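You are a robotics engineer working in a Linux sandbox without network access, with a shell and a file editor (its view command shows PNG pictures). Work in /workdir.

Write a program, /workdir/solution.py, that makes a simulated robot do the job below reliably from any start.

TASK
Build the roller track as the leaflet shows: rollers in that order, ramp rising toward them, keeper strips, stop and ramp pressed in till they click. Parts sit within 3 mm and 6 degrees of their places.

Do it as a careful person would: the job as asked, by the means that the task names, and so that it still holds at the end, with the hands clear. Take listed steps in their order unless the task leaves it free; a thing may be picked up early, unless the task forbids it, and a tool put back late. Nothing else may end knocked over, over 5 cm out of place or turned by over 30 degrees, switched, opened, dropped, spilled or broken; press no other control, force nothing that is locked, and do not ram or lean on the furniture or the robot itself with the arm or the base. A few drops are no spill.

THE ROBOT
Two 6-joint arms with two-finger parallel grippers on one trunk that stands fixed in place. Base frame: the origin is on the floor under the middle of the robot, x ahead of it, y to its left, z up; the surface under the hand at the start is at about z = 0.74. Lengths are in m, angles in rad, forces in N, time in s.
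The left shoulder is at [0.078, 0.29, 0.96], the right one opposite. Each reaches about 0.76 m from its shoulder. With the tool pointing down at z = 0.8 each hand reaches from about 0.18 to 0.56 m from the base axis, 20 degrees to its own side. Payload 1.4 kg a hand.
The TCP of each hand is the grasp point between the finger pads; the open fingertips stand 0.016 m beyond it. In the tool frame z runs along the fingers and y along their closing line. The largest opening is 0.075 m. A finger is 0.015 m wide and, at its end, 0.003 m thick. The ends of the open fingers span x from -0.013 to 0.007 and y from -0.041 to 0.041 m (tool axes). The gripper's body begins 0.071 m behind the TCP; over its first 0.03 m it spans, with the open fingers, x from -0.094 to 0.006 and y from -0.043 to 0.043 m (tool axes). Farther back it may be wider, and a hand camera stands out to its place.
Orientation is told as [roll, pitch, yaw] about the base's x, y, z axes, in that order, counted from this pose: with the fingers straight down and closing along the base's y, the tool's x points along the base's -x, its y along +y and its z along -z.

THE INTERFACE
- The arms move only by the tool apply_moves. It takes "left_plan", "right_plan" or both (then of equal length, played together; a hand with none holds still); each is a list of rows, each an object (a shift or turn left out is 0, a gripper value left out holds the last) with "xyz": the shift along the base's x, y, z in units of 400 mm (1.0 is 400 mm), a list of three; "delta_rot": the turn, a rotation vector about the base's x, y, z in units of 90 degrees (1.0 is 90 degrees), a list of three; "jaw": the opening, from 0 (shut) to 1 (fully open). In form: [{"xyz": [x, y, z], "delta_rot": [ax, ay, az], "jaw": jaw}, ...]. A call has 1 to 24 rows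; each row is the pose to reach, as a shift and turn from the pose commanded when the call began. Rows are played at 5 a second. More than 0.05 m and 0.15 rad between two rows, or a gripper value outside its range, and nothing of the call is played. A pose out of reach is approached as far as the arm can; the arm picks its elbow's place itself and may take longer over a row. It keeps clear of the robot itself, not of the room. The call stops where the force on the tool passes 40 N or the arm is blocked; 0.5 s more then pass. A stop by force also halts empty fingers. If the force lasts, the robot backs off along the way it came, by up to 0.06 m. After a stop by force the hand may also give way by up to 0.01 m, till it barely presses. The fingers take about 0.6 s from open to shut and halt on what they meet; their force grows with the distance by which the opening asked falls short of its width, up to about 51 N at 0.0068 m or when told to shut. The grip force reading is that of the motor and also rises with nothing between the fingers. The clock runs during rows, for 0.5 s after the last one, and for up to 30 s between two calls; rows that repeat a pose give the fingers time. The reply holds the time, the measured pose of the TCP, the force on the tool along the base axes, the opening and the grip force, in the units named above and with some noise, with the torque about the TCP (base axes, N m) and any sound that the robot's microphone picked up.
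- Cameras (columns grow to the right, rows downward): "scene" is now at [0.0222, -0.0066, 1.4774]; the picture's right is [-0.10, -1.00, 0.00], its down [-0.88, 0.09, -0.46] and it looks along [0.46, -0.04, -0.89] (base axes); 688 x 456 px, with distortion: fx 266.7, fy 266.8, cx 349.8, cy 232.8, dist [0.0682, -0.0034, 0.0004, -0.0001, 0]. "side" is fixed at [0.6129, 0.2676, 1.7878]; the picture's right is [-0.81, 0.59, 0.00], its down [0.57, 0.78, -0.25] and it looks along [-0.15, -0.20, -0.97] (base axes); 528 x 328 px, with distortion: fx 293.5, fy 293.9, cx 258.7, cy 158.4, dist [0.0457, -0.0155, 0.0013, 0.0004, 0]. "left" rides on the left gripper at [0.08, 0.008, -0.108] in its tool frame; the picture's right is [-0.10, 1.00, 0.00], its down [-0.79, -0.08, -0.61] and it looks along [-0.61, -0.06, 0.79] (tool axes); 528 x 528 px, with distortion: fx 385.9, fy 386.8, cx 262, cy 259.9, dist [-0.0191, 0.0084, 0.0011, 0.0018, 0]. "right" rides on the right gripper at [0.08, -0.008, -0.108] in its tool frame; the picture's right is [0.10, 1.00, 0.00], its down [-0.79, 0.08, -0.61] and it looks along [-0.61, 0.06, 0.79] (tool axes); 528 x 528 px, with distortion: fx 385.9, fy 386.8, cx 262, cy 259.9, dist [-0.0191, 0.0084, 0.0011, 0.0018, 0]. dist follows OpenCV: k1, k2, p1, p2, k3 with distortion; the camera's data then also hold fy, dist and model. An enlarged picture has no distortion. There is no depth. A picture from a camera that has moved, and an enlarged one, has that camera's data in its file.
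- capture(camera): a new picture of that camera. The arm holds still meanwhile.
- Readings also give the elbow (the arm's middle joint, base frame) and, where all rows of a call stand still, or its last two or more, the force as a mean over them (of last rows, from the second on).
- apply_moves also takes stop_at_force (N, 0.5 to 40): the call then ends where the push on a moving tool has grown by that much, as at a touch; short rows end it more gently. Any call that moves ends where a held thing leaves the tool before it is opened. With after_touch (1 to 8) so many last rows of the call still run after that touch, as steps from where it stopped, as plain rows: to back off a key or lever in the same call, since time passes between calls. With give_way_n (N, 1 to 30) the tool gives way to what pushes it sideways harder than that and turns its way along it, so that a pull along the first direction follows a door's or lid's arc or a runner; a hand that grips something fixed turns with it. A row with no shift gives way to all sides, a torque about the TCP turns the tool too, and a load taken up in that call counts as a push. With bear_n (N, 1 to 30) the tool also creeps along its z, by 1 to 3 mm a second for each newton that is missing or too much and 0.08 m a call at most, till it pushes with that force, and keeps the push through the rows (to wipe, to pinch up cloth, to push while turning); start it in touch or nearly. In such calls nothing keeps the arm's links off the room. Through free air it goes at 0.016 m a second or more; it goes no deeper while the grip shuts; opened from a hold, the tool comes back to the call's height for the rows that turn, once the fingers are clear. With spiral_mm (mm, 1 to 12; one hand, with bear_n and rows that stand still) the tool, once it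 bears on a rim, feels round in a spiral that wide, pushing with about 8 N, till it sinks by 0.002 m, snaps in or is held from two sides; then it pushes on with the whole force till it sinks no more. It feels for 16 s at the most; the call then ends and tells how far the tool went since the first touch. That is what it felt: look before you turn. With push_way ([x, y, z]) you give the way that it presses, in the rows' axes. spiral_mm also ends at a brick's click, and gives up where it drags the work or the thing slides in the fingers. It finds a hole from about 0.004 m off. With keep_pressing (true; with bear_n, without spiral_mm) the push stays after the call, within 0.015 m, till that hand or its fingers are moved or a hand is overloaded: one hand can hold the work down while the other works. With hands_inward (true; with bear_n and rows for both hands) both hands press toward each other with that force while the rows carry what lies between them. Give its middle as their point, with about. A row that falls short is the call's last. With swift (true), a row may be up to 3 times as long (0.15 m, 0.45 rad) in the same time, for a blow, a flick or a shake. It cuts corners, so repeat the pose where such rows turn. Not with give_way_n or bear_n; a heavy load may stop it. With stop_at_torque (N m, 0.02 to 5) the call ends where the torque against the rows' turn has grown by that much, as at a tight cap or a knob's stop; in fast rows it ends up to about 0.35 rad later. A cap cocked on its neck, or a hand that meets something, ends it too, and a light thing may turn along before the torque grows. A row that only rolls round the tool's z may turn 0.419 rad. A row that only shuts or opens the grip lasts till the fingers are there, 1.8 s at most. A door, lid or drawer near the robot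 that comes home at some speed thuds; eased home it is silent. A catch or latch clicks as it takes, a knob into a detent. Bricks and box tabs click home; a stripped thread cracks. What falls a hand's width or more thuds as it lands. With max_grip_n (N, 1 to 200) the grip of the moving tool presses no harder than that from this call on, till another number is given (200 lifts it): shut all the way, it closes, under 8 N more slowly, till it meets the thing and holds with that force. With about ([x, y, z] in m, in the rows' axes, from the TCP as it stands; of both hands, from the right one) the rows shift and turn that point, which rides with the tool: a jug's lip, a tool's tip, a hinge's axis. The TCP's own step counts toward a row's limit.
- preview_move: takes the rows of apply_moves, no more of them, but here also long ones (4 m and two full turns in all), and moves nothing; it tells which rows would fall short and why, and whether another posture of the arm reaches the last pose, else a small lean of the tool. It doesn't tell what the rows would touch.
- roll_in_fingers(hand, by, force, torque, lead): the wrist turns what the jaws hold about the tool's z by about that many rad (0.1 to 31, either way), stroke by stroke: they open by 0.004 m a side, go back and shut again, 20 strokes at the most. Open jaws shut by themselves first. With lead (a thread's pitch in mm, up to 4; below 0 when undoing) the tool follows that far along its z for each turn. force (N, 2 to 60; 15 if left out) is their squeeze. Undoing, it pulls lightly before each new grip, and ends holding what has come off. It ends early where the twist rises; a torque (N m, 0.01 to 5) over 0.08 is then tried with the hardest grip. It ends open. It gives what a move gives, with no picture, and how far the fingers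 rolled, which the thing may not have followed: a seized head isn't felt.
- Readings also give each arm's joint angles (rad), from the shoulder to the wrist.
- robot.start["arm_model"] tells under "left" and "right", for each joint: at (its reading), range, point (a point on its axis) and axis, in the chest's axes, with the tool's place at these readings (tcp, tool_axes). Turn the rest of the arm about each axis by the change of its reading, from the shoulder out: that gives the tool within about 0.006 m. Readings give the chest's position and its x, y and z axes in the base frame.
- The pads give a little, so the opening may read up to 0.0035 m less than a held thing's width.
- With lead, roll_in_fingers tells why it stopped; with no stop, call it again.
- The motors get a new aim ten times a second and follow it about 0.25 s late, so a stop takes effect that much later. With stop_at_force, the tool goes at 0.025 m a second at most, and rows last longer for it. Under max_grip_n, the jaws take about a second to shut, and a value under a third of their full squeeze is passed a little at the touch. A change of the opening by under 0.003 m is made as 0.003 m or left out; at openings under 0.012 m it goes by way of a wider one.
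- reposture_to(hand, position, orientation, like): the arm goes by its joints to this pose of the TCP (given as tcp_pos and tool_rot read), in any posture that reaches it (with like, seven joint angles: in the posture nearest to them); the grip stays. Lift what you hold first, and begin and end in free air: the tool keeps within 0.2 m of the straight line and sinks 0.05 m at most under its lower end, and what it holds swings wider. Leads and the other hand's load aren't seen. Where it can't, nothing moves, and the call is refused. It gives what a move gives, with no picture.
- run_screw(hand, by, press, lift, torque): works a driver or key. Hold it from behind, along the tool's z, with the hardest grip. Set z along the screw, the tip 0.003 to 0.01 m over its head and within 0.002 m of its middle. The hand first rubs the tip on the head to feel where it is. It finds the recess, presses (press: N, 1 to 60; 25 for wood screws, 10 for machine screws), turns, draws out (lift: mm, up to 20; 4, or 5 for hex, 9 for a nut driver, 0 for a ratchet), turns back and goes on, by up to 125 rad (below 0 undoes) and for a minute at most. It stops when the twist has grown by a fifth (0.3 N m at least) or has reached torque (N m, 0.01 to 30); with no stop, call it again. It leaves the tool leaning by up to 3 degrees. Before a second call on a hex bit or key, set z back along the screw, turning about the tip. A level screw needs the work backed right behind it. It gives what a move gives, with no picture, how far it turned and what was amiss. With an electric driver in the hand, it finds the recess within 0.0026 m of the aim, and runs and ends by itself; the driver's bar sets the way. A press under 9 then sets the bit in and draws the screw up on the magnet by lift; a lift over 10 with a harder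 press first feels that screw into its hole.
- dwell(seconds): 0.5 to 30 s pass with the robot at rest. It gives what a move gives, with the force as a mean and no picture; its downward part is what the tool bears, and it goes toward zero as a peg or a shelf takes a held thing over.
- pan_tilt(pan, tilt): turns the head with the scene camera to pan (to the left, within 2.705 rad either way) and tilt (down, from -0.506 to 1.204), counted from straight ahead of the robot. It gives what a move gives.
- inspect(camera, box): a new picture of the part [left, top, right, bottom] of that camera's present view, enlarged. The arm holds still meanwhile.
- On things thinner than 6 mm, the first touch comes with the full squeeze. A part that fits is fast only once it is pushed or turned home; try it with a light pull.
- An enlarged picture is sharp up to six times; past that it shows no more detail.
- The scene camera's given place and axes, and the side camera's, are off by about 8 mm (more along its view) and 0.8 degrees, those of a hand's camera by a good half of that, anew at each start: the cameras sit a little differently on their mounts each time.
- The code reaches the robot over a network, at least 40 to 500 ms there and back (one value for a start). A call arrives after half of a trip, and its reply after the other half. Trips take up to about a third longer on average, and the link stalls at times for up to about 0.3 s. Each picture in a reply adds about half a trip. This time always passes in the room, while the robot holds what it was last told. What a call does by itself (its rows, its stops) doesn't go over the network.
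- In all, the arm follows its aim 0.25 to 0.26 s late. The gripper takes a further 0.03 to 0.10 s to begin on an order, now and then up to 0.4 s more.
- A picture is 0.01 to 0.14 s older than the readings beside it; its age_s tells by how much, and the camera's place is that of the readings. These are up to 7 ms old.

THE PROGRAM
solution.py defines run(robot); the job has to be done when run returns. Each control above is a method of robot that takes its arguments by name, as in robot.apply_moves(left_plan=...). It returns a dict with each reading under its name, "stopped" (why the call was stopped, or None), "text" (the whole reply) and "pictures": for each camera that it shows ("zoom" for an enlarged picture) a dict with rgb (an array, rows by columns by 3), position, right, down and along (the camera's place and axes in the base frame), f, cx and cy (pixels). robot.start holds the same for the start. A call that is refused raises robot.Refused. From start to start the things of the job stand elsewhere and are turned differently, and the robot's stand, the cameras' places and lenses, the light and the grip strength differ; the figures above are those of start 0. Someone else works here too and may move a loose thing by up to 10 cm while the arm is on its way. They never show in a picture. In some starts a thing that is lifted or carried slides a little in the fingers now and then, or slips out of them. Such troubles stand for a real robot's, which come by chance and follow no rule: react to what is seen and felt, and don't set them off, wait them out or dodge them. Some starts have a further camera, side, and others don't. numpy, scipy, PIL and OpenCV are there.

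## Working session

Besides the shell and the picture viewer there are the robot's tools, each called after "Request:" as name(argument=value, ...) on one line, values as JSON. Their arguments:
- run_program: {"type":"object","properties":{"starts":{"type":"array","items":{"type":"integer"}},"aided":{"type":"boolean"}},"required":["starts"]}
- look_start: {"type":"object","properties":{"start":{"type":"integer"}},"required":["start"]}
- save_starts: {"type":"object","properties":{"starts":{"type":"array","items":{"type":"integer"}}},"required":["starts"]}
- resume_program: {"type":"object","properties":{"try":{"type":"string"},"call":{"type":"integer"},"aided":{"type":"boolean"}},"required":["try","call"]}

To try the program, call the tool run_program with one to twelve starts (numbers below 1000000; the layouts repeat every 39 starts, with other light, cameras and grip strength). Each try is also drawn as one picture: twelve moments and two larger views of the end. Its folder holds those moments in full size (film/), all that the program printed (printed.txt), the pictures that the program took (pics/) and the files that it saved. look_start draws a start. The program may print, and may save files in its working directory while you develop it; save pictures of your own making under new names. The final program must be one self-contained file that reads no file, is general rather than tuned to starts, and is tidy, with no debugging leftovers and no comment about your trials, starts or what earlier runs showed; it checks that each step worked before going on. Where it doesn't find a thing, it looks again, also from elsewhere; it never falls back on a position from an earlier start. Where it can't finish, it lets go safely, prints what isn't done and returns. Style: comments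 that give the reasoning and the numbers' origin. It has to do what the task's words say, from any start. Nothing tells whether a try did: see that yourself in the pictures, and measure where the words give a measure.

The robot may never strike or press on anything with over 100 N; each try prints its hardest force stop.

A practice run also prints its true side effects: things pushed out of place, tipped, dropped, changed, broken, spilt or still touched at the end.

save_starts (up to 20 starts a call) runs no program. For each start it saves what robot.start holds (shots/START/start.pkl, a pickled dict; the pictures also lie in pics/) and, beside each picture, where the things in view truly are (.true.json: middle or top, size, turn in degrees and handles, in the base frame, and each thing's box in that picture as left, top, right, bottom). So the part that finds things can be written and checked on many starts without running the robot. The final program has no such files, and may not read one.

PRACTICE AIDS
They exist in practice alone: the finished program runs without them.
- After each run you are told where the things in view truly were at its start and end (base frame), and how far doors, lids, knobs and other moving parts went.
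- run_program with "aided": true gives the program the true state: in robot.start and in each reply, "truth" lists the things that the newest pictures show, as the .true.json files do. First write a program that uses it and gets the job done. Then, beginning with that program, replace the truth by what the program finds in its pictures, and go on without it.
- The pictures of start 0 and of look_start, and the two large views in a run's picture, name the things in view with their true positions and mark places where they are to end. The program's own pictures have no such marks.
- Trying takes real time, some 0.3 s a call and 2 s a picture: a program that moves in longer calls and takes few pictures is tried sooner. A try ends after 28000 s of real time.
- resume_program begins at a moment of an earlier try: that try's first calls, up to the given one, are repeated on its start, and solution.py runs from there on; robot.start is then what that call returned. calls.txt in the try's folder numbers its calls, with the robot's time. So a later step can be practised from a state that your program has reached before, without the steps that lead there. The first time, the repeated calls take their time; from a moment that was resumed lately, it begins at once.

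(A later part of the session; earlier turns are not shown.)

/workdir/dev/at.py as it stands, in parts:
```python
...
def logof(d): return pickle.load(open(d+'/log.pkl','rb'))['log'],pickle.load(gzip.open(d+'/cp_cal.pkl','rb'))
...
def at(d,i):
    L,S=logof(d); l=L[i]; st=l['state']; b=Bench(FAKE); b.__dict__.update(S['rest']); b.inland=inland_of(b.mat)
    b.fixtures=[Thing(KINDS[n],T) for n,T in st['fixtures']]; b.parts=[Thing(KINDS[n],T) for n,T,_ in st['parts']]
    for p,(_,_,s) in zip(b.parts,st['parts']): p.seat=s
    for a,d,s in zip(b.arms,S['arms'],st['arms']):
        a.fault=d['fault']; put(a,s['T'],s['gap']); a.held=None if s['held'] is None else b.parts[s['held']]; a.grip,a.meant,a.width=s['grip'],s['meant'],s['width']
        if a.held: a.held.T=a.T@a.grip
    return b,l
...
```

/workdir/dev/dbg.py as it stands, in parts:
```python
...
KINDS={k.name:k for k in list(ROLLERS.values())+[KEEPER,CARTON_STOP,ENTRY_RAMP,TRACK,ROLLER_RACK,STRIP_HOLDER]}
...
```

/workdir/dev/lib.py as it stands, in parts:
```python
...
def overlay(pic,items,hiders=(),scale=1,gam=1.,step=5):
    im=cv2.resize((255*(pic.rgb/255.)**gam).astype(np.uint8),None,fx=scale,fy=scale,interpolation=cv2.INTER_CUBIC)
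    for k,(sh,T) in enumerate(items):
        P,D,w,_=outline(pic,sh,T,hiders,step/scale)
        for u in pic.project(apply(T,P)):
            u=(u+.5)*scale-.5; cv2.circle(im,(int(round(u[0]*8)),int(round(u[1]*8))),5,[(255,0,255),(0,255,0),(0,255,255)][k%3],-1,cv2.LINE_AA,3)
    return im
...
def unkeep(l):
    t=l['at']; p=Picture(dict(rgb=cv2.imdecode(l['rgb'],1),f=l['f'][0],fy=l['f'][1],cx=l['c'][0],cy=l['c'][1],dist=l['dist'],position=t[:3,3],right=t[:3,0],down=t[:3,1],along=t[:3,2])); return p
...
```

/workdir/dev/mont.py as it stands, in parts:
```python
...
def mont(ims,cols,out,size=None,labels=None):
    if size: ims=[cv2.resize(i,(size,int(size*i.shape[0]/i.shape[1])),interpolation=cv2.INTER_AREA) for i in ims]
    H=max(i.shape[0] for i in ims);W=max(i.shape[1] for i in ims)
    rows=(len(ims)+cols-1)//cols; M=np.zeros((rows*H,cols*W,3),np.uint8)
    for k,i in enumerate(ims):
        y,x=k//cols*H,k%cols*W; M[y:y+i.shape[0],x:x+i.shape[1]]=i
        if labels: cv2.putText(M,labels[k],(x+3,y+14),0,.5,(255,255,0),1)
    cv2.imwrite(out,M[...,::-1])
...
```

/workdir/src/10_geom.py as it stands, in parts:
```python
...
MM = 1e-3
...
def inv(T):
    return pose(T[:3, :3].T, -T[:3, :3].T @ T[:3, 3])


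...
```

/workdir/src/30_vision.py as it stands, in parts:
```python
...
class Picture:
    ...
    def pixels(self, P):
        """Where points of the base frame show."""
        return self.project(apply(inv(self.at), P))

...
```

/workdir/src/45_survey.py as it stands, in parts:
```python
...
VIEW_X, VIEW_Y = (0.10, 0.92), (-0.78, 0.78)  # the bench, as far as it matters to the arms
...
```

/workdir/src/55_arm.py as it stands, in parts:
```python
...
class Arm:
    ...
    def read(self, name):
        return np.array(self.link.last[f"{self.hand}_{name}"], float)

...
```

```bash
cd /workdir; cat > /tmp/v.py <<'EOF'
exec(open('/workdir/dev/at.py').read())
d='/workdir/runs/053_start3014'
L,S=logof(d)
ims=[];names=[]
for i in (73,91,93,96,98):
    l=L[i]; p=unkeep(l)
    items=[(KINDS[n].shape,inv(p.at)@T) for n,T in l.get('items',[]) if n=='keeper strip']
    u=p.pixels(np.array([0.45,-0.11,0.75])).astype(int)
    raw=cv2.resize(p.rgb[u[1]-80:u[1]+80,u[0]-200:u[0]+200],None,fx=1.5,fy=1.5,interpolation=cv2.INTER_CUBIC)
    o=overlay(p,items,[],scale=1.5,gam=1,step=5); u2=(u*1.5).astype(int)
    ims+= [raw,o[u2[1]-120:u2[1]+120,u2[0]-300:u2[0]+300]]; names+=[str(i),'fit']
mont(ims,2,'/tmp/m.png',None,names)
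EOF
python3 /tmp/v.py
```

```text
(no output)
```

View /tmp/m.png

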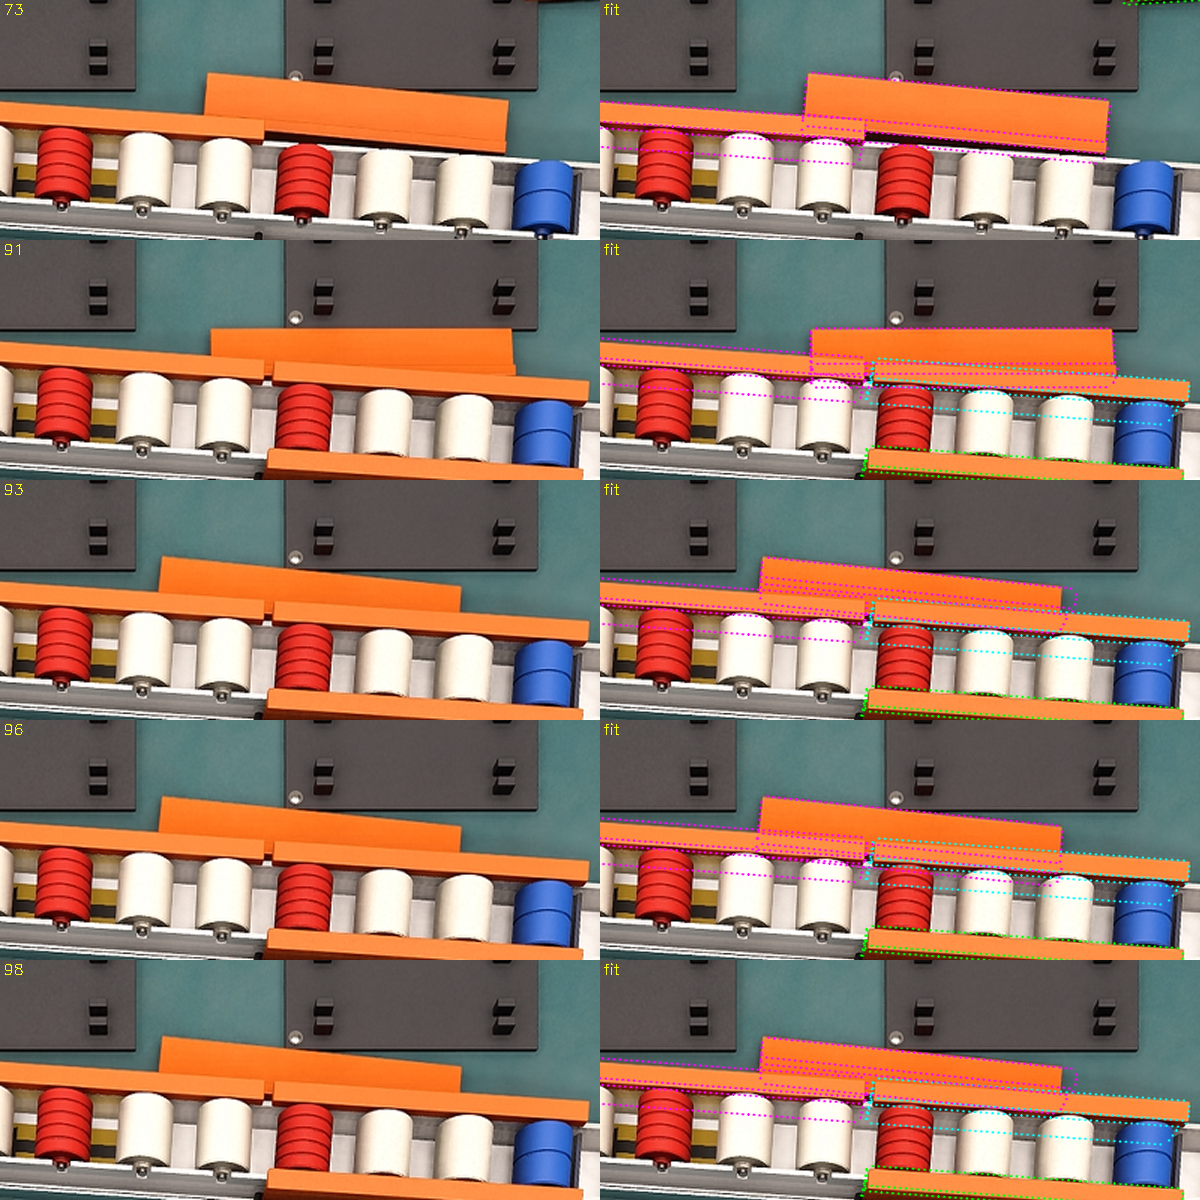

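```bash
cd /workdir; grep -h -A1 -E '^drag' runs/0[3-5]*_start*/notes.txt 2>/dev/null | grep -c '^drag'; for d in runs/0[3-5][0-9]_start*; do s=${d##*start}; if [ $((s % 39)) -eq 8 ]; then echo $d; grep -E '^drag|^pick keeper|pulled|TROUBLE' $d/notes.txt | cut -c1-150; fi; done; cat > /tmp/v.py <<'EOF'
exec(open('/workdir/dev/at.py').read())
d='/workdir/runs/053_start3011'
L,S=logof(d)
b,l=at(d,77)
print(b.inland)
rows=np.flatnonzero(b.mat.sum(1)>100); print('mat x from',VIEW_X[1]-rows[-1]*MM)
p=unkeep(l)
v=unkeep(L[78])
im=[overlay(p,[(KINDS[n].shape,inv(p.at)@T) for n,T in l['items']][:1],[],scale=1,gam=.8,step=5)]
k=[i for i in range(77) if L[i].get('tag')=='view'][-1]; v=unkeep(L[k])
im.append(v.rgb[330:820,700:1400])
mont(im,2,'/tmp/m.png',None,['77','view'])
EOF
python3 /tmp/v.py
```

```text
238
runs/030_start8
pick keeper strip left cost 0.5 [0.431 0.22  0.763] w13 tip[ 0  0 30] dir[ 0.  0. -1.] lean0
pick keeper strip left cost 0.5 [0.492 0.183 0.763] w13 tip[ 0  0 30] dir[ 0.  0. -1.] lean0
pick keeper strip right cost 8.8 [ 0.209 -0.264  0.746] w38 tip[-40  -3  19] dir[ 0. -1.  0.] lean0
pick keeper strip right cost 8.6 [ 0.21  -0.274  0.745] w38 tip[-40  -3  19] dir[ 0. -1.  0.] lean0
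pick keeper strip left cost 9.2 [0.569 0.167 0.745] w38 tip[-40  -2  19] dir[ 0.   -0.99 -0.14] lean0
TROUBLE no way within reach
runs/036_start8
runs/038_start8
TROUBLE injected: the held thing left the tool
pick keeper strip left cost 0.5 [0.432 0.22  0.763] w13 tip[ 0  0 30] dir[ 0.  0. -1.] lean0
pick keeper strip left cost 0.5 [0.492 0.184 0.763] w13 tip[ 0  0 30] dir[ 0.  0. -1.] lean0
pick keeper strip right cost 8.8 [ 0.21  -0.263  0.746] w38 tip[-40  -3  19] dir[ 0. -1.  0.] lean0
pick keeper strip right cost 8.6 [ 0.21  -0.272  0.745] w38 tip[-40  -3  19] dir[ 0. -1.  0.] lean0
pick keeper strip right cost 8.6 [ 0.21  -0.261  0.745] w38 tip[-40  -3  19] dir[ 0. -1.  0.] lean0
TROUBLE a pose is out of reach
pick keeper strip right cost 9.5 [ 0.21  -0.263  0.747] w38 tip[-60  -1  19] dir[ 0.26 -0.97  0.  ] lean0
pick keeper strip left cost 9.2 [0.569 0.167 0.745] w38 tip[-40  -2  19] dir[ 0.   -0.99 -0.14] lean0
runs/050_start125
pick keeper strip left cost 0.5 [0.429 0.231 0.763] w13 tip[ 0  0 30] dir[ 0.  0. -1.] lean0
pick keeper strip left cost 0.5 [0.49  0.196 0.763] w13 tip[ 0  0 30] dir[ 0.  0. -1.] lean0
pick keeper strip right cost 8.8 [ 0.215 -0.256  0.746] w38 tip[-40  -3  19] dir[ 0. -1.  0.] lean0
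pick keeper strip right cost 8.5 [ 0.216 -0.266  0.745] w38 tip[-40  -3  19] dir[ 0. -1.  0.] lean0
pick keeper strip left cost 9.2 [0.568 0.18  0.745] w38 tip[-40  -2  19] dir[ 0.   -0.99 -0.14] lean0
TROUBLE stopped in row 6 (left hand): the held thing left the tool; the commanded pose is now the measured one
pick keeper strip left cost 9.1 [0.567 0.183 0.742] w38 tip[ 0 -2 19] dir[ 0.   -0.99 -0.14] lean0
pick keeper strip left cost 8.3 [0.557 0.182 0.742] w38 tip[ 0 -2 19] dir[ 0.   -0.99 -0.14] lean0
runs/053_start3011
pick keeper strip left cost 0.5 [0.423 0.216 0.763] w13 tip[ 0  0 30] dir[ 0.  0. -1.] lean0
pick keeper strip left cost 0.5 [0.484 0.181 0.763] w13 tip[ 0  0 30] dir[ 0.  0. -1.] lean0
pick keeper strip left cost 9.1 [0.561 0.164 0.745] w38 tip[-40  -2  19] dir[ 0.   -0.99 -0.14] lean0
drag keeper strip right [ 0.221 -0.183  0.765] [-0.56 -0.12 -0.82] [-0.038 -0.092  0.   ]
   pulled [-52. -98.  -1.] [1.6 2.3 5.3]
TROUBLE a part is missing
TROUBLE a part is missing
TROUBLE a part is missing
TROUBLE a part is missing
TROUBLE a part is missing
TROUBLE a part is missing
[[ 0.255 -0.552]
 [ 0.92   0.646]]
mat x from 0.15300000000000002
```

View /tmp/m.png

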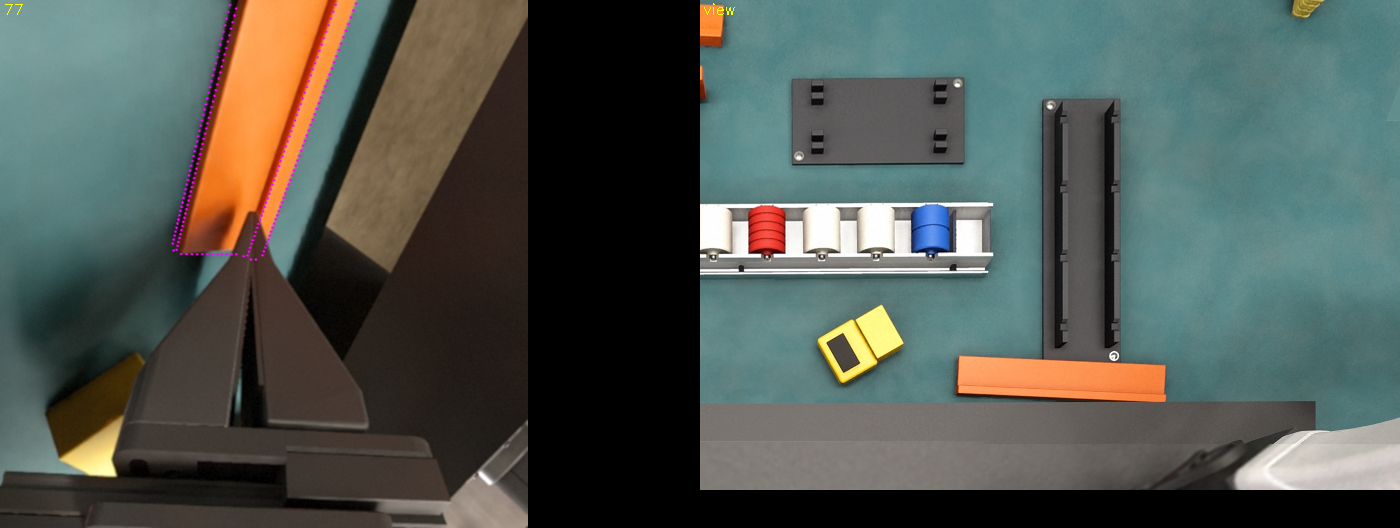

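```bash
cd /workdir; ls; ls src dev; wc -l src/*
```

```text
dev
pics
runs
shots
solution.py
src
start0
dev:
at.py
base0.py
build.sh
cal.pkl
ch.pkl
ctx.sh
dbg.py
e1.py
e2.py
e3.py
e4.py
e5.py
ef.py
ends.py
errmodel.py
f_bench.py
f_finger.py
f_parts.py
f_rack.py
final.py
fitdim.py
grasps.py
kin0.py
layouts.py
lib.py
mont.py
multi.py
offline.py
old
picks.py
res.sh
resj.sh
resm.sh
show.py
sinks.py
slides.py
strips.py
sub.py
sum.sh
summ.py
t.py
t_body.py
t_body2.py
t_body3.py
t_cream.py
t_drop.py
t_dropped.py
t_dropped2.py
t_edge.py
t_fallen.py
t_fallen2.py
t_fp.py
t_held.py
t_job.py
t_lay.py
t_meet.py
t_meet2.py
t_meet3.py
t_off.py
t_paint.py
t_paint2.py
t_pick.py
t_plan.py
t_rollers.py
t_sleek.py
t_stop.py
t_survey.py
t_top.py
t_views.py
t_wall.py
walls.py
walls2.py
x_1.py
x_10.py
x_2.py
x_3.py
x_4.py
x_5.py
x_6.py
x_7.py
x_8.py
x_9.py
x_cal.py
x_drop0.py
x_inject.py
x_jlog.py
x_multi.py
x_res.py
x_run.py

src:
10_geom.py
15_arm.py
20_shape.py
25_parts.py
30_vision.py
40_things.py
45_survey.py
50_terrain.py
55_arm.py
60_calibration.py
62_grasps.py
65_plan.py
70_bench.py
75_sight.py
80_work.py
90_job.py
   126 src/10_geom.py
    94 src/15_arm.py
   101 src/20_shape.py
   135 src/25_parts.py
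   269 src/30_vision.py
   180 src/40_things.py
   330 src/45_survey.py
   106 src/50_terrain.py
   297 src/55_arm.py
    98 src/60_calibration.py
   136 src/62_grasps.py
   322 src/65_plan.py
   232 src/70_bench.py
   175 src/75_sight.py
   392 src/80_work.py
   174 src/90_job.py
  3167 total
```

```bash
cd /workdir; cat src/65_plan.py
```

```text
# ---------------------------------------------------------------- planning

NEVER = 1000.0
TIP_COSTS = np.array([NEVER, 8, 3, 1.2, 0.5, 0.1, 0])  # by the number of MARGINS kept
BODY_COSTS = np.array([NEVER, NEVER, 8, 4, 1.5, 0.4, 0])
SPARE = 0.008  # the fingers open this much wider than the part
STAND_OFF = 0.09  # from this far back a hand comes to take a part from the other
HAND_HULL = make_gripper(FULL_GAP).hull


def carried(T, P):
    """The points P (n, 3), or a set for each pose, moved by each of the poses T."""
    return P @ T[:, :3, :3].transpose(0, 2, 1) + T[:, None, :3, 3]


def reach_costs(arm, T, gap):
    leeway = arm.leeway(T, np.minimum(gap, FULL_GAP))
    slant = np.arccos(np.clip(-T[..., 2, 2], -1, 1))
    costs = np.where(leeway > 0.06, 3 * np.clip(1 - leeway / 0.3, 0, 1) ** 2 + slant ** 2, NEVER)
    for bad in arm.shunned:
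        costs += 3 * (np.linalg.norm((T - bad) * [0.08, 0.08, 0.08, 1], axis=(-2, -1)) < 0.03)
    return costs


def over_mat(T, width):
    """Which of the tool poses keep the hand off the mat."""
    fingers = ONE_FINGER.hull + np.multiply.outer(width / 2, Y)[:, None]
    P = np.concatenate([fingers, fingers * [1, -1, 1], np.broadcast_to(PALM.hull, (len(T),) + PALM.hull.shape)], 1)
    return (carried(T, P)[..., 2] + np.where(P[..., 2] > -0.012, 1.5, -5) * MM).min(1) > TABLE


def hand_costs(arm, terrain, T, width, spare=SPARE):
    """What it costs the arm to stand at the poses T and to open and shut there."""
    costs = reach_costs(arm, T, width + spare) + NEVER * ~over_mat(T, width + spare)
    tip = np.tile(FINGER_POINTS[:, 2] > -0.012, 2)
    for step in ("body", "open", "shut"):
        i = np.flatnonzero(costs < NEVER)
        points = BODY_POINTS if step == "body" else finger_points(width[i] + spare * (step == "open"))
        room = terrain.room(carried(T[i], points))
        cost = BODY_COSTS[room] if step == "body" else np.where(tip, TIP_COSTS[room], BODY_COSTS[room]) / 2
        costs[i] += cost.max(1, initial=0) + NEVER * (cost >= NEVER / 2).any(1)
    return costs


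FIELD_LOW, FIELD_STEP = np.array([-0.125, -0.09, -0.23]), 0.003


@cache
def hand_field(gap_mm):
    """Distances from a hand, in a grid round it."""
    free = np.ones((88, 61, 93), bool)
    free[tuple(np.round((make_gripper(gap_mm * MM).skin(0.003) - FIELD_LOW) / FIELD_STEP).astype(int).T)] = False
    return (distance_transform_edt(free) * FIELD_STEP).astype(np.float32)


@cache
def taking_hands(shape):
    """The grasps by which a part can be taken from the other hand, and for each the points of the
    taking hand and of its way in."""
    g = GRASPS[shape]
    takers = np.flatnonzero(g.square & (g.width < 0.02 if shape is STRIP else True))
    P = np.concatenate([finger_points(g.width[takers] + k * SPARE)[:, k::9] for k in (0, 2)], 1)
    body = np.broadcast_to(BODY_POINTS[::4], (len(P),) + BODY_POINTS[::4].shape)
    P = np.concatenate([P, P[:, P[0, :, 2] > 0] - 0.03 * UP, body], 1)
    return takers, carried(g.at[takers], P).astype(np.float32)


@cache
def meeting_costs(shape, held, width):
    """What each of those grasps costs while the first hand holds the part. held: that tool pose, flattened."""
    field, back = hand_field(round((width + SPARE) / MM)), inv(np.reshape(held, (4, 4)))
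    takers, points = taking_hands(shape)
    at = points @ (back[:3, :3].T / FIELD_STEP).astype(np.float32)
    at = (at + ((back[:3, 3] - FIELD_LOW) / FIELD_STEP + 0.5).astype(np.float32)).astype(np.int32)
    room = field.ravel()[np.ravel_multi_index(np.moveaxis(at, -1, 0), field.shape, mode="clip")].min(1)
    # The robot refuses to move once the middle of one camera is within about 45 mm of the other hand.
    T = back @ GRASPS[shape].at[takers]
    cameras = T[:, :3, :3] @ CAMERA + T[:, :3, 3], np.einsum("ni,nij->nj", CAMERA - T[:, :3, 3], T[:, :3, :3])
    room = np.minimum(room, np.minimum(*map(PALM.gap, cameras)) - 0.048)
    return np.where(room > 0.008, 2 * np.clip(1 - room / 0.025, 0, 1), NEVER)


def meeting_places(kind, nearest):
    """Poses in which one hand can offer a part to the other, well above the mat, from that x on."""
    tips = [(pitch, roll) for pitch in (0, -22, 22) for roll in (-45, 45, -20, 20, -70, 70)] + [(0, 0)]
    for x, yaws in ((max(0.32, nearest), (0, 25, -25, 70, -70)), (max(0.39, nearest + 0.02), (0, 45, -45, 90))):
        for yaw in yaws:
            for pitch, roll in tips:
                for spin in range(0, 360, 180 if kind is KEEPER else 90):
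                    R = rot_z(yaw * DEG) @ rot_y(pitch * DEG) @ rot_x(roll * DEG) @ rot_z(spin * DEG)
                    yield pose(R, [x, 0, TABLE + 0.12 + 0.07 * abs(np.sin(pitch * DEG))] - R @ kind.middle)


def fingertips_on(arm, spot, leans=(0, 20, 30, 40, 48, -20, -35, -48)):
    """Tool poses that put the lowest corner of the shut fingertips on the spot, or their flat ends if upright."""
    away, tips = heading(spot - arm.shoulder[:3, 3]), ONE_FINGER.hull[ONE_FINGER.hull[:, 2] > 0]
    tips = np.vstack([tips, tips * [1, -1, 1]])
    turns = [rot_z(away + side * DEG) @ rot_y(-lean * DEG) @ rot_z(spin * DEG) @ DOWN
             for lean in leans for side in (0, 25, -25, 60, -60)[:5 if lean else 1] for spin in range(0, 360, 30)]
    return np.array([pose(R, spot - R @ tips[tips @ R[2] < (tips @ R[2]).min() + 0.5 * MM].mean(0)) for R in turns])


def trailed(kind, T, spot, pull):
    """The poses through which a part at T goes when pulled at a spot. A strip's far end follows like a trailer."""
    poses = []
    tail = apply(T, [-0.095 * np.sign((spot - T[:3, 3]) @ T[:3, 0]), 0, 0.013])
    for step in np.linspace(0, 1, 7)[1:]:
        there = spot + step * pull
        turn = wrap(heading(tail - there) - heading(tail - spot)) if kind is KEEPER else 0.0
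        poses.append(shift(*there) @ pose(rot_z(turn)) @ shift(*-spot) @ T)
    return np.array(poses)


class Dragging:
    """Plans how to pull a part, with the shut fingertips pressed on it, to where a hand can take it."""

    PULLS = [length * rot_z(a)[0] for length in (0.025, 0.045, 0.07, 0.1) for a in np.arange(16) * np.pi / 8]

    def __init__(self, bench, part, seat):
        self.bench, self.part, self.seat, self.grasps = bench, part, seat, GRASPS[part.shape]
        self.rest, g = bench.terrain(part), self.grasps
        # The grasps that keep clear of the mat do so wherever the part is pulled.
        usable = np.flatnonzero(over_mat(part.T @ g.at, g.span + SPARE))
        self.usable = usable[np.argsort(g.cost[usable])][::1 + len(usable) // 400]
        self.good = self.usable[g.cost[self.usable] < g.cost[self.usable].min(initial=NEVER) + 4]
        cradled = part.kind.round and any(map(part.lies_at, cradles(bench.fixtures)))
        held_fast = cradled or part.lies_at(bench.channel.T @ seat)
        self.cost, self.way = (NEVER, None) if held_fast or not len(usable) else self.best()

    def spots(self, T):
        """Where the part can be pressed on: a strip near its ends, the others in the middle."""
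        kind, top = self.part.kind, raise_to(np.zeros(GRID, np.float32), self.part.shape, T)
        spots = apply(T, [(-0.085, 0, 0.013), (0.085, 0, 0.013)] if kind is KEEPER else [kind.middle])
        return np.c_[spots[:, :2], top[cell(spots)]]

    def pulls(self, T, spot):
        """The pulls that run into nothing, each with the pose after it. The part may come off what it lies on."""
        skin = self.part.kind.skin[::4]
        rubbing, on_mat = (self.rest.room(apply(T, skin)) < 3).sum(), self.bench.mat[cell(apply(T, skin))].mean()
        for pull in self.PULLS:
            poses = trailed(self.part.kind, T, spot, pull)
            P = carried(poses, skin)
            free = (self.rest.room(P) < 3).sum(1).max() <= rubbing
            if free and self.bench.mat[cell(P[-1])].mean() >= min(on_mat, 0.9):
                yield pull, poses[-1]

    def lack(self, T):
        """How far the good grasps are from being within reach; it shows the way when one pull isn't enough."""
        tools, spans = T @ self.grasps.at[self.good], self.grasps.span[self.good]
        return min(np.maximum(0.25 - arm.leeway(tools, spans), 0).min() for arm in self.bench.arms)

    def taking_cost(self, T):
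        g, i = self.grasps, self.usable
        return min((g.cost[i] + hand_costs(arm, self.rest, T @ g.at[i], g.span[i])).min() for arm in self.bench.arms)

    def hands(self, spot):
        """For each arm that can put its fingertips on the spot: its best tool poses, and their costs."""
        for arm in self.bench.arms:
            tools = fingertips_on(arm, spot)
            costs = self.hand_costs(arm, tools)
            best = np.argsort(costs)[:min(24, (costs < NEVER).sum())]
            if len(best):
                yield arm, tools[best], costs[best]

    def hand_costs(self, arm, tools):
        return hand_costs(arm, self.rest, shift(0, 0, 0.004) @ tools, np.zeros(len(tools)), 0)

    def ways(self, T):
        """Each pull on the part at T: its cost, and arm, tool pose, pull and the part's pose after it."""
        for spot in self.spots(T):
            hands = list(self.hands(spot))
            for pull, end in self.pulls(T, spot) if hands else ():
                costs = [(own + self.hand_costs(arm, shift(*pull) @ tools), arm, tools) for arm, tools, own in hands]
                cost, arm, tools = min(costs, key=lambda c: c[0].min())
                # Going back to where it has lain before leads nowhere.
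                again = any(far < 0.015 and turn < 5 * DEG
                            for far, turn in (apart(end, was) for was in self.part.trail))
                if cost.min() < NEVER:
                    yield 2 + 0.4 * cost.min() + 10 * norm(pull) + 20 * again, (arm, tools[cost.argmin()], pull, end)

    def best(self):
        """The cost of the pulls, four at most, that end with the part easiest to take; and the first of them."""
        starts, best = [(0.0, self.part.T, None)], (NEVER, None)
        for depth in range(4):
            ends = [(spent + cost, way[3], first or way) for spent, T, first in starts for cost, way in self.ways(T)]
            ends.sort(key=lambda end: end[0] + 30 * self.lack(end[1]))
            for spent, T, first in ends[:20] + ends[20::1 + len(ends) // 25]:
                best = min(best, (spent + self.taking_cost(T), first), key=lambda b: b[0])
            note(" drag depth", depth, len(ends), "%.1f" % best[0])
            if best[0] < 14 + 8 * depth:
                break
            starts = []
            for end in ends:
                if len(starts) < 5 and all(np.dot(apart(end[1], other[1]), (1, 0.1)) > 0.04 + 0.02 * depth
                                           for other in starts):
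                    starts.append(end)
        return best


def goal_costs(arm, terrain, T, width):
    """From an upright hand the camera sees best whether a part lies over its place."""
    return hand_costs(arm, terrain, T, width, SPARE / 2) + 8 * (1 + T[:, 2, 2])


def rough_costs(bench, kind, parts, seats):
    """What it costs to bring each of the parts to each of the seats, with no other part in the way."""
    g, terrain = GRASPS[kind.shape], bench.terrain(*bench.parts)
    goals = [bench.channel.T @ moved(seat, FITS[kind.shape].drop * UP) for seat in seats]
    takes = np.array([[hand_costs(arm, terrain, p.T @ g.at, g.span) + g.cost + 1 for arm in bench.arms] for p in parts])
    puts = np.array([[np.min([goal_costs(arm, terrain, T @ twin @ g.held, g.width) for twin in kind.twins], axis=0)
                      for arm in bench.arms] for T in goals])
    straight = (takes[:, None] + puts).min((2, 3))
    passed = (takes.min(2)[:, None] + puts.min(2)[:, ::-1]).min(2) + (NEVER if kind.round else 8)
    there = [[p.lies_at(bench.channel.T @ seat) for seat in seats] for p in parts]
    return np.where(there, 0.0, np.minimum(np.minimum(straight, passed), 30.0))


class Plan:
    """The cheapest ways to get a part to one of its goals: straight, by setting it down and taking
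    it anew, or from hand to hand. A stop on the way is (what, the part's pose there, cost)."""

    def __init__(self, bench, part, seat):
        self.bench, self.arms, self.part, self.seat = bench, bench.arms, part, seat
        self.grasps, self.terrain = GRASPS[part.shape], bench.terrain(part)
        goal = bench.channel.T @ moved(seat, FITS[part.shape].drop * UP)
        self.stops = [("goal", goal @ twin, 0.0) for twin in part.kind.twins]
        self.takers = self.onward = None
        # From a strip's goal to where its way in begins.
        self.backward = bench.channel.T @ slanted(seat, *WAY_IN[0]) @ shift(*-seat[:3, 3]) @ inv(bench.channel.T)

    def widen(self):
        """Takes in the stops on the way, for up to two changes of grip."""
        g, kind = self.grasps, self.part.kind
        self.stops += [("rest", T, 5.0) for T in self.bench.resting_places(self.part, self.terrain)]
        if not kind.round:
            self.stops += [("air", T, 5.0) for T in meeting_places(kind, self.bench.inland[0, 0])]
        self.takers = i = taking_hands(self.part.shape)[0]
        # For each arm, stop and taking grasp: the cost from there on.
        self.onward = np.full((2, len(self.stops), len(i)), NEVER)
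        there = [self.stop_costs(k, g.held[i], g.width[i]) for k in (0, 1)]
        for _ in range(2):
            self.onward = np.array([c + g.cost[i] + self.to_go(k, g.held[i], g.width[i], c).min(0)
                                    for k, c in enumerate(there)])

    def stop_costs(self, k, held, widths):
        """What it costs arm k to stand at each stop, with each of these grasps."""
        arm, rows = self.arms[k], []
        for what, T, cost in self.stops:
            tools = T @ held
            if what == "air":
                wrist = carried(tools, -WRIST_TO_TCP[None])[:, 0] - apply(T, self.part.kind.middle)
                low = carried(tools, HAND_HULL)[..., 2].min(1) < TABLE + 0.07
                crossed = wrist[:, 1] * SIDE[arm.hand] < 0.02  # each wrist stays on its own side of the part
                costs = reach_costs(arm, tools, widths + 3 * SPARE) + NEVER * (low | crossed)
                i = np.flatnonzero(costs < NEVER)
                costs[i] += NEVER * (arm.leeway(tools[i] @ shift(0, 0, -STAND_OFF), widths[i] + 3 * SPARE) < 0)
                rows.append(cost / 2 + costs)
            elif what == "rest":
                rows.append(cost / 2 + hand_costs(arm, self.terrain, tools, widths, SPARE / 2))
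            else:
                leeway = arm.leeway(self.backward @ tools, widths) if self.part.kind is KEEPER else 1.0
                way_in = np.interp(leeway, (-0.3, 0.03, 0.25), (40, 2, 0))
                rows.append(goal_costs(arm, self.terrain, tools, widths) + way_in)
        return np.array(rows)

    def to_go(self, k, held, widths, there=None):
        """For each stop and each of these grasps of arm k, the cost of all that remains if that stop is next."""
        total = self.stop_costs(k, held, widths) if there is None else there.copy()
        if self.stops[-1][0] == "air":
            meet = np.array([meeting_costs(self.part.shape, tuple(T.ravel()), w) for T, w in zip(held, widths)])
        for s, (what, _, _) in enumerate(self.stops):
            if what == "rest":
                total[s] += self.onward[:, s].min()
            elif what == "air":
                good = self.onward[1 - k, s] < NEVER
                total[s] += (meet[:, good] + self.onward[1 - k, s, good]).min(1, initial=NEVER)
        return total

    def first_step(self):
        """From where the part lies: the cost of the whole way, the arm that takes it, and the grasp."""
        g, best = self.grasps, (NEVER, None, None)
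        for k, arm in enumerate(self.arms):
            costs = hand_costs(arm, self.terrain, self.part.T @ g.at, g.span) + g.cost + NEVER * (g.cost >= LOOSE)
            i = np.argsort(costs)[:min((costs < NEVER).sum(), 250)]
            if len(i):
                costs = costs[i] + self.to_go(k, g.held[i], g.width[i]).min(0)
                best = min(best, (costs.min(), arm, i[costs.argmin()]), key=lambda b: b[0])
        if best[0] > 6 and self.onward is None:  # a stop on the way costs that much at least
            self.widen()
            return self.first_step()
        return best

    def next_stop(self, arm):
        """For the part as the arm now holds it: what comes next (None: nothing will do), the part's pose
        there, and the other hand's grasp."""
        # Fingers that hold a roller too deep land on the walls, and it drops the last bit.
        k, held = self.arms.index(arm), inv(arm.grip) @ shift(0, 0, -0.003 * self.part.kind.round)
        total = self.to_go(k, held[None], np.array([arm.width]))[:, 0]
        if total.min() > 8 and self.onward is None:
            self.widen()
            return self.next_stop(arm)
        what, T, _ = self.stops[total.argmin()]
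        note("next", what, "cost %.1f" % total.min(), np.round(T[:3, 3], 3))
        if total.min() >= NEVER or what != "air":
            return what if total.min() < NEVER else None, T, None
        costs = meeting_costs(self.part.shape, tuple(held.ravel()), arm.width) + self.onward[1 - k, total.argmin()]
        return what, T, self.takers[costs.argmin()]


class Detour(Plan):
    """For a part that lies so that no grasp leads on to its seat: any grasp will do to get it to the free mat."""

    def first_step(self):
        g = self.grasps = ACROSS_DRUM if self.part.kind.round else self.grasps
        costs = np.array([hand_costs(arm, self.terrain, self.part.T @ g.at, g.span) + g.cost for arm in self.arms])
        k, i = np.unravel_index(costs.argmin(), costs.shape)
        return costs[k, i], self.arms[k] if costs[k, i] < NEVER else None, i

    def next_stop(self, arm):
        return None, None, None
```

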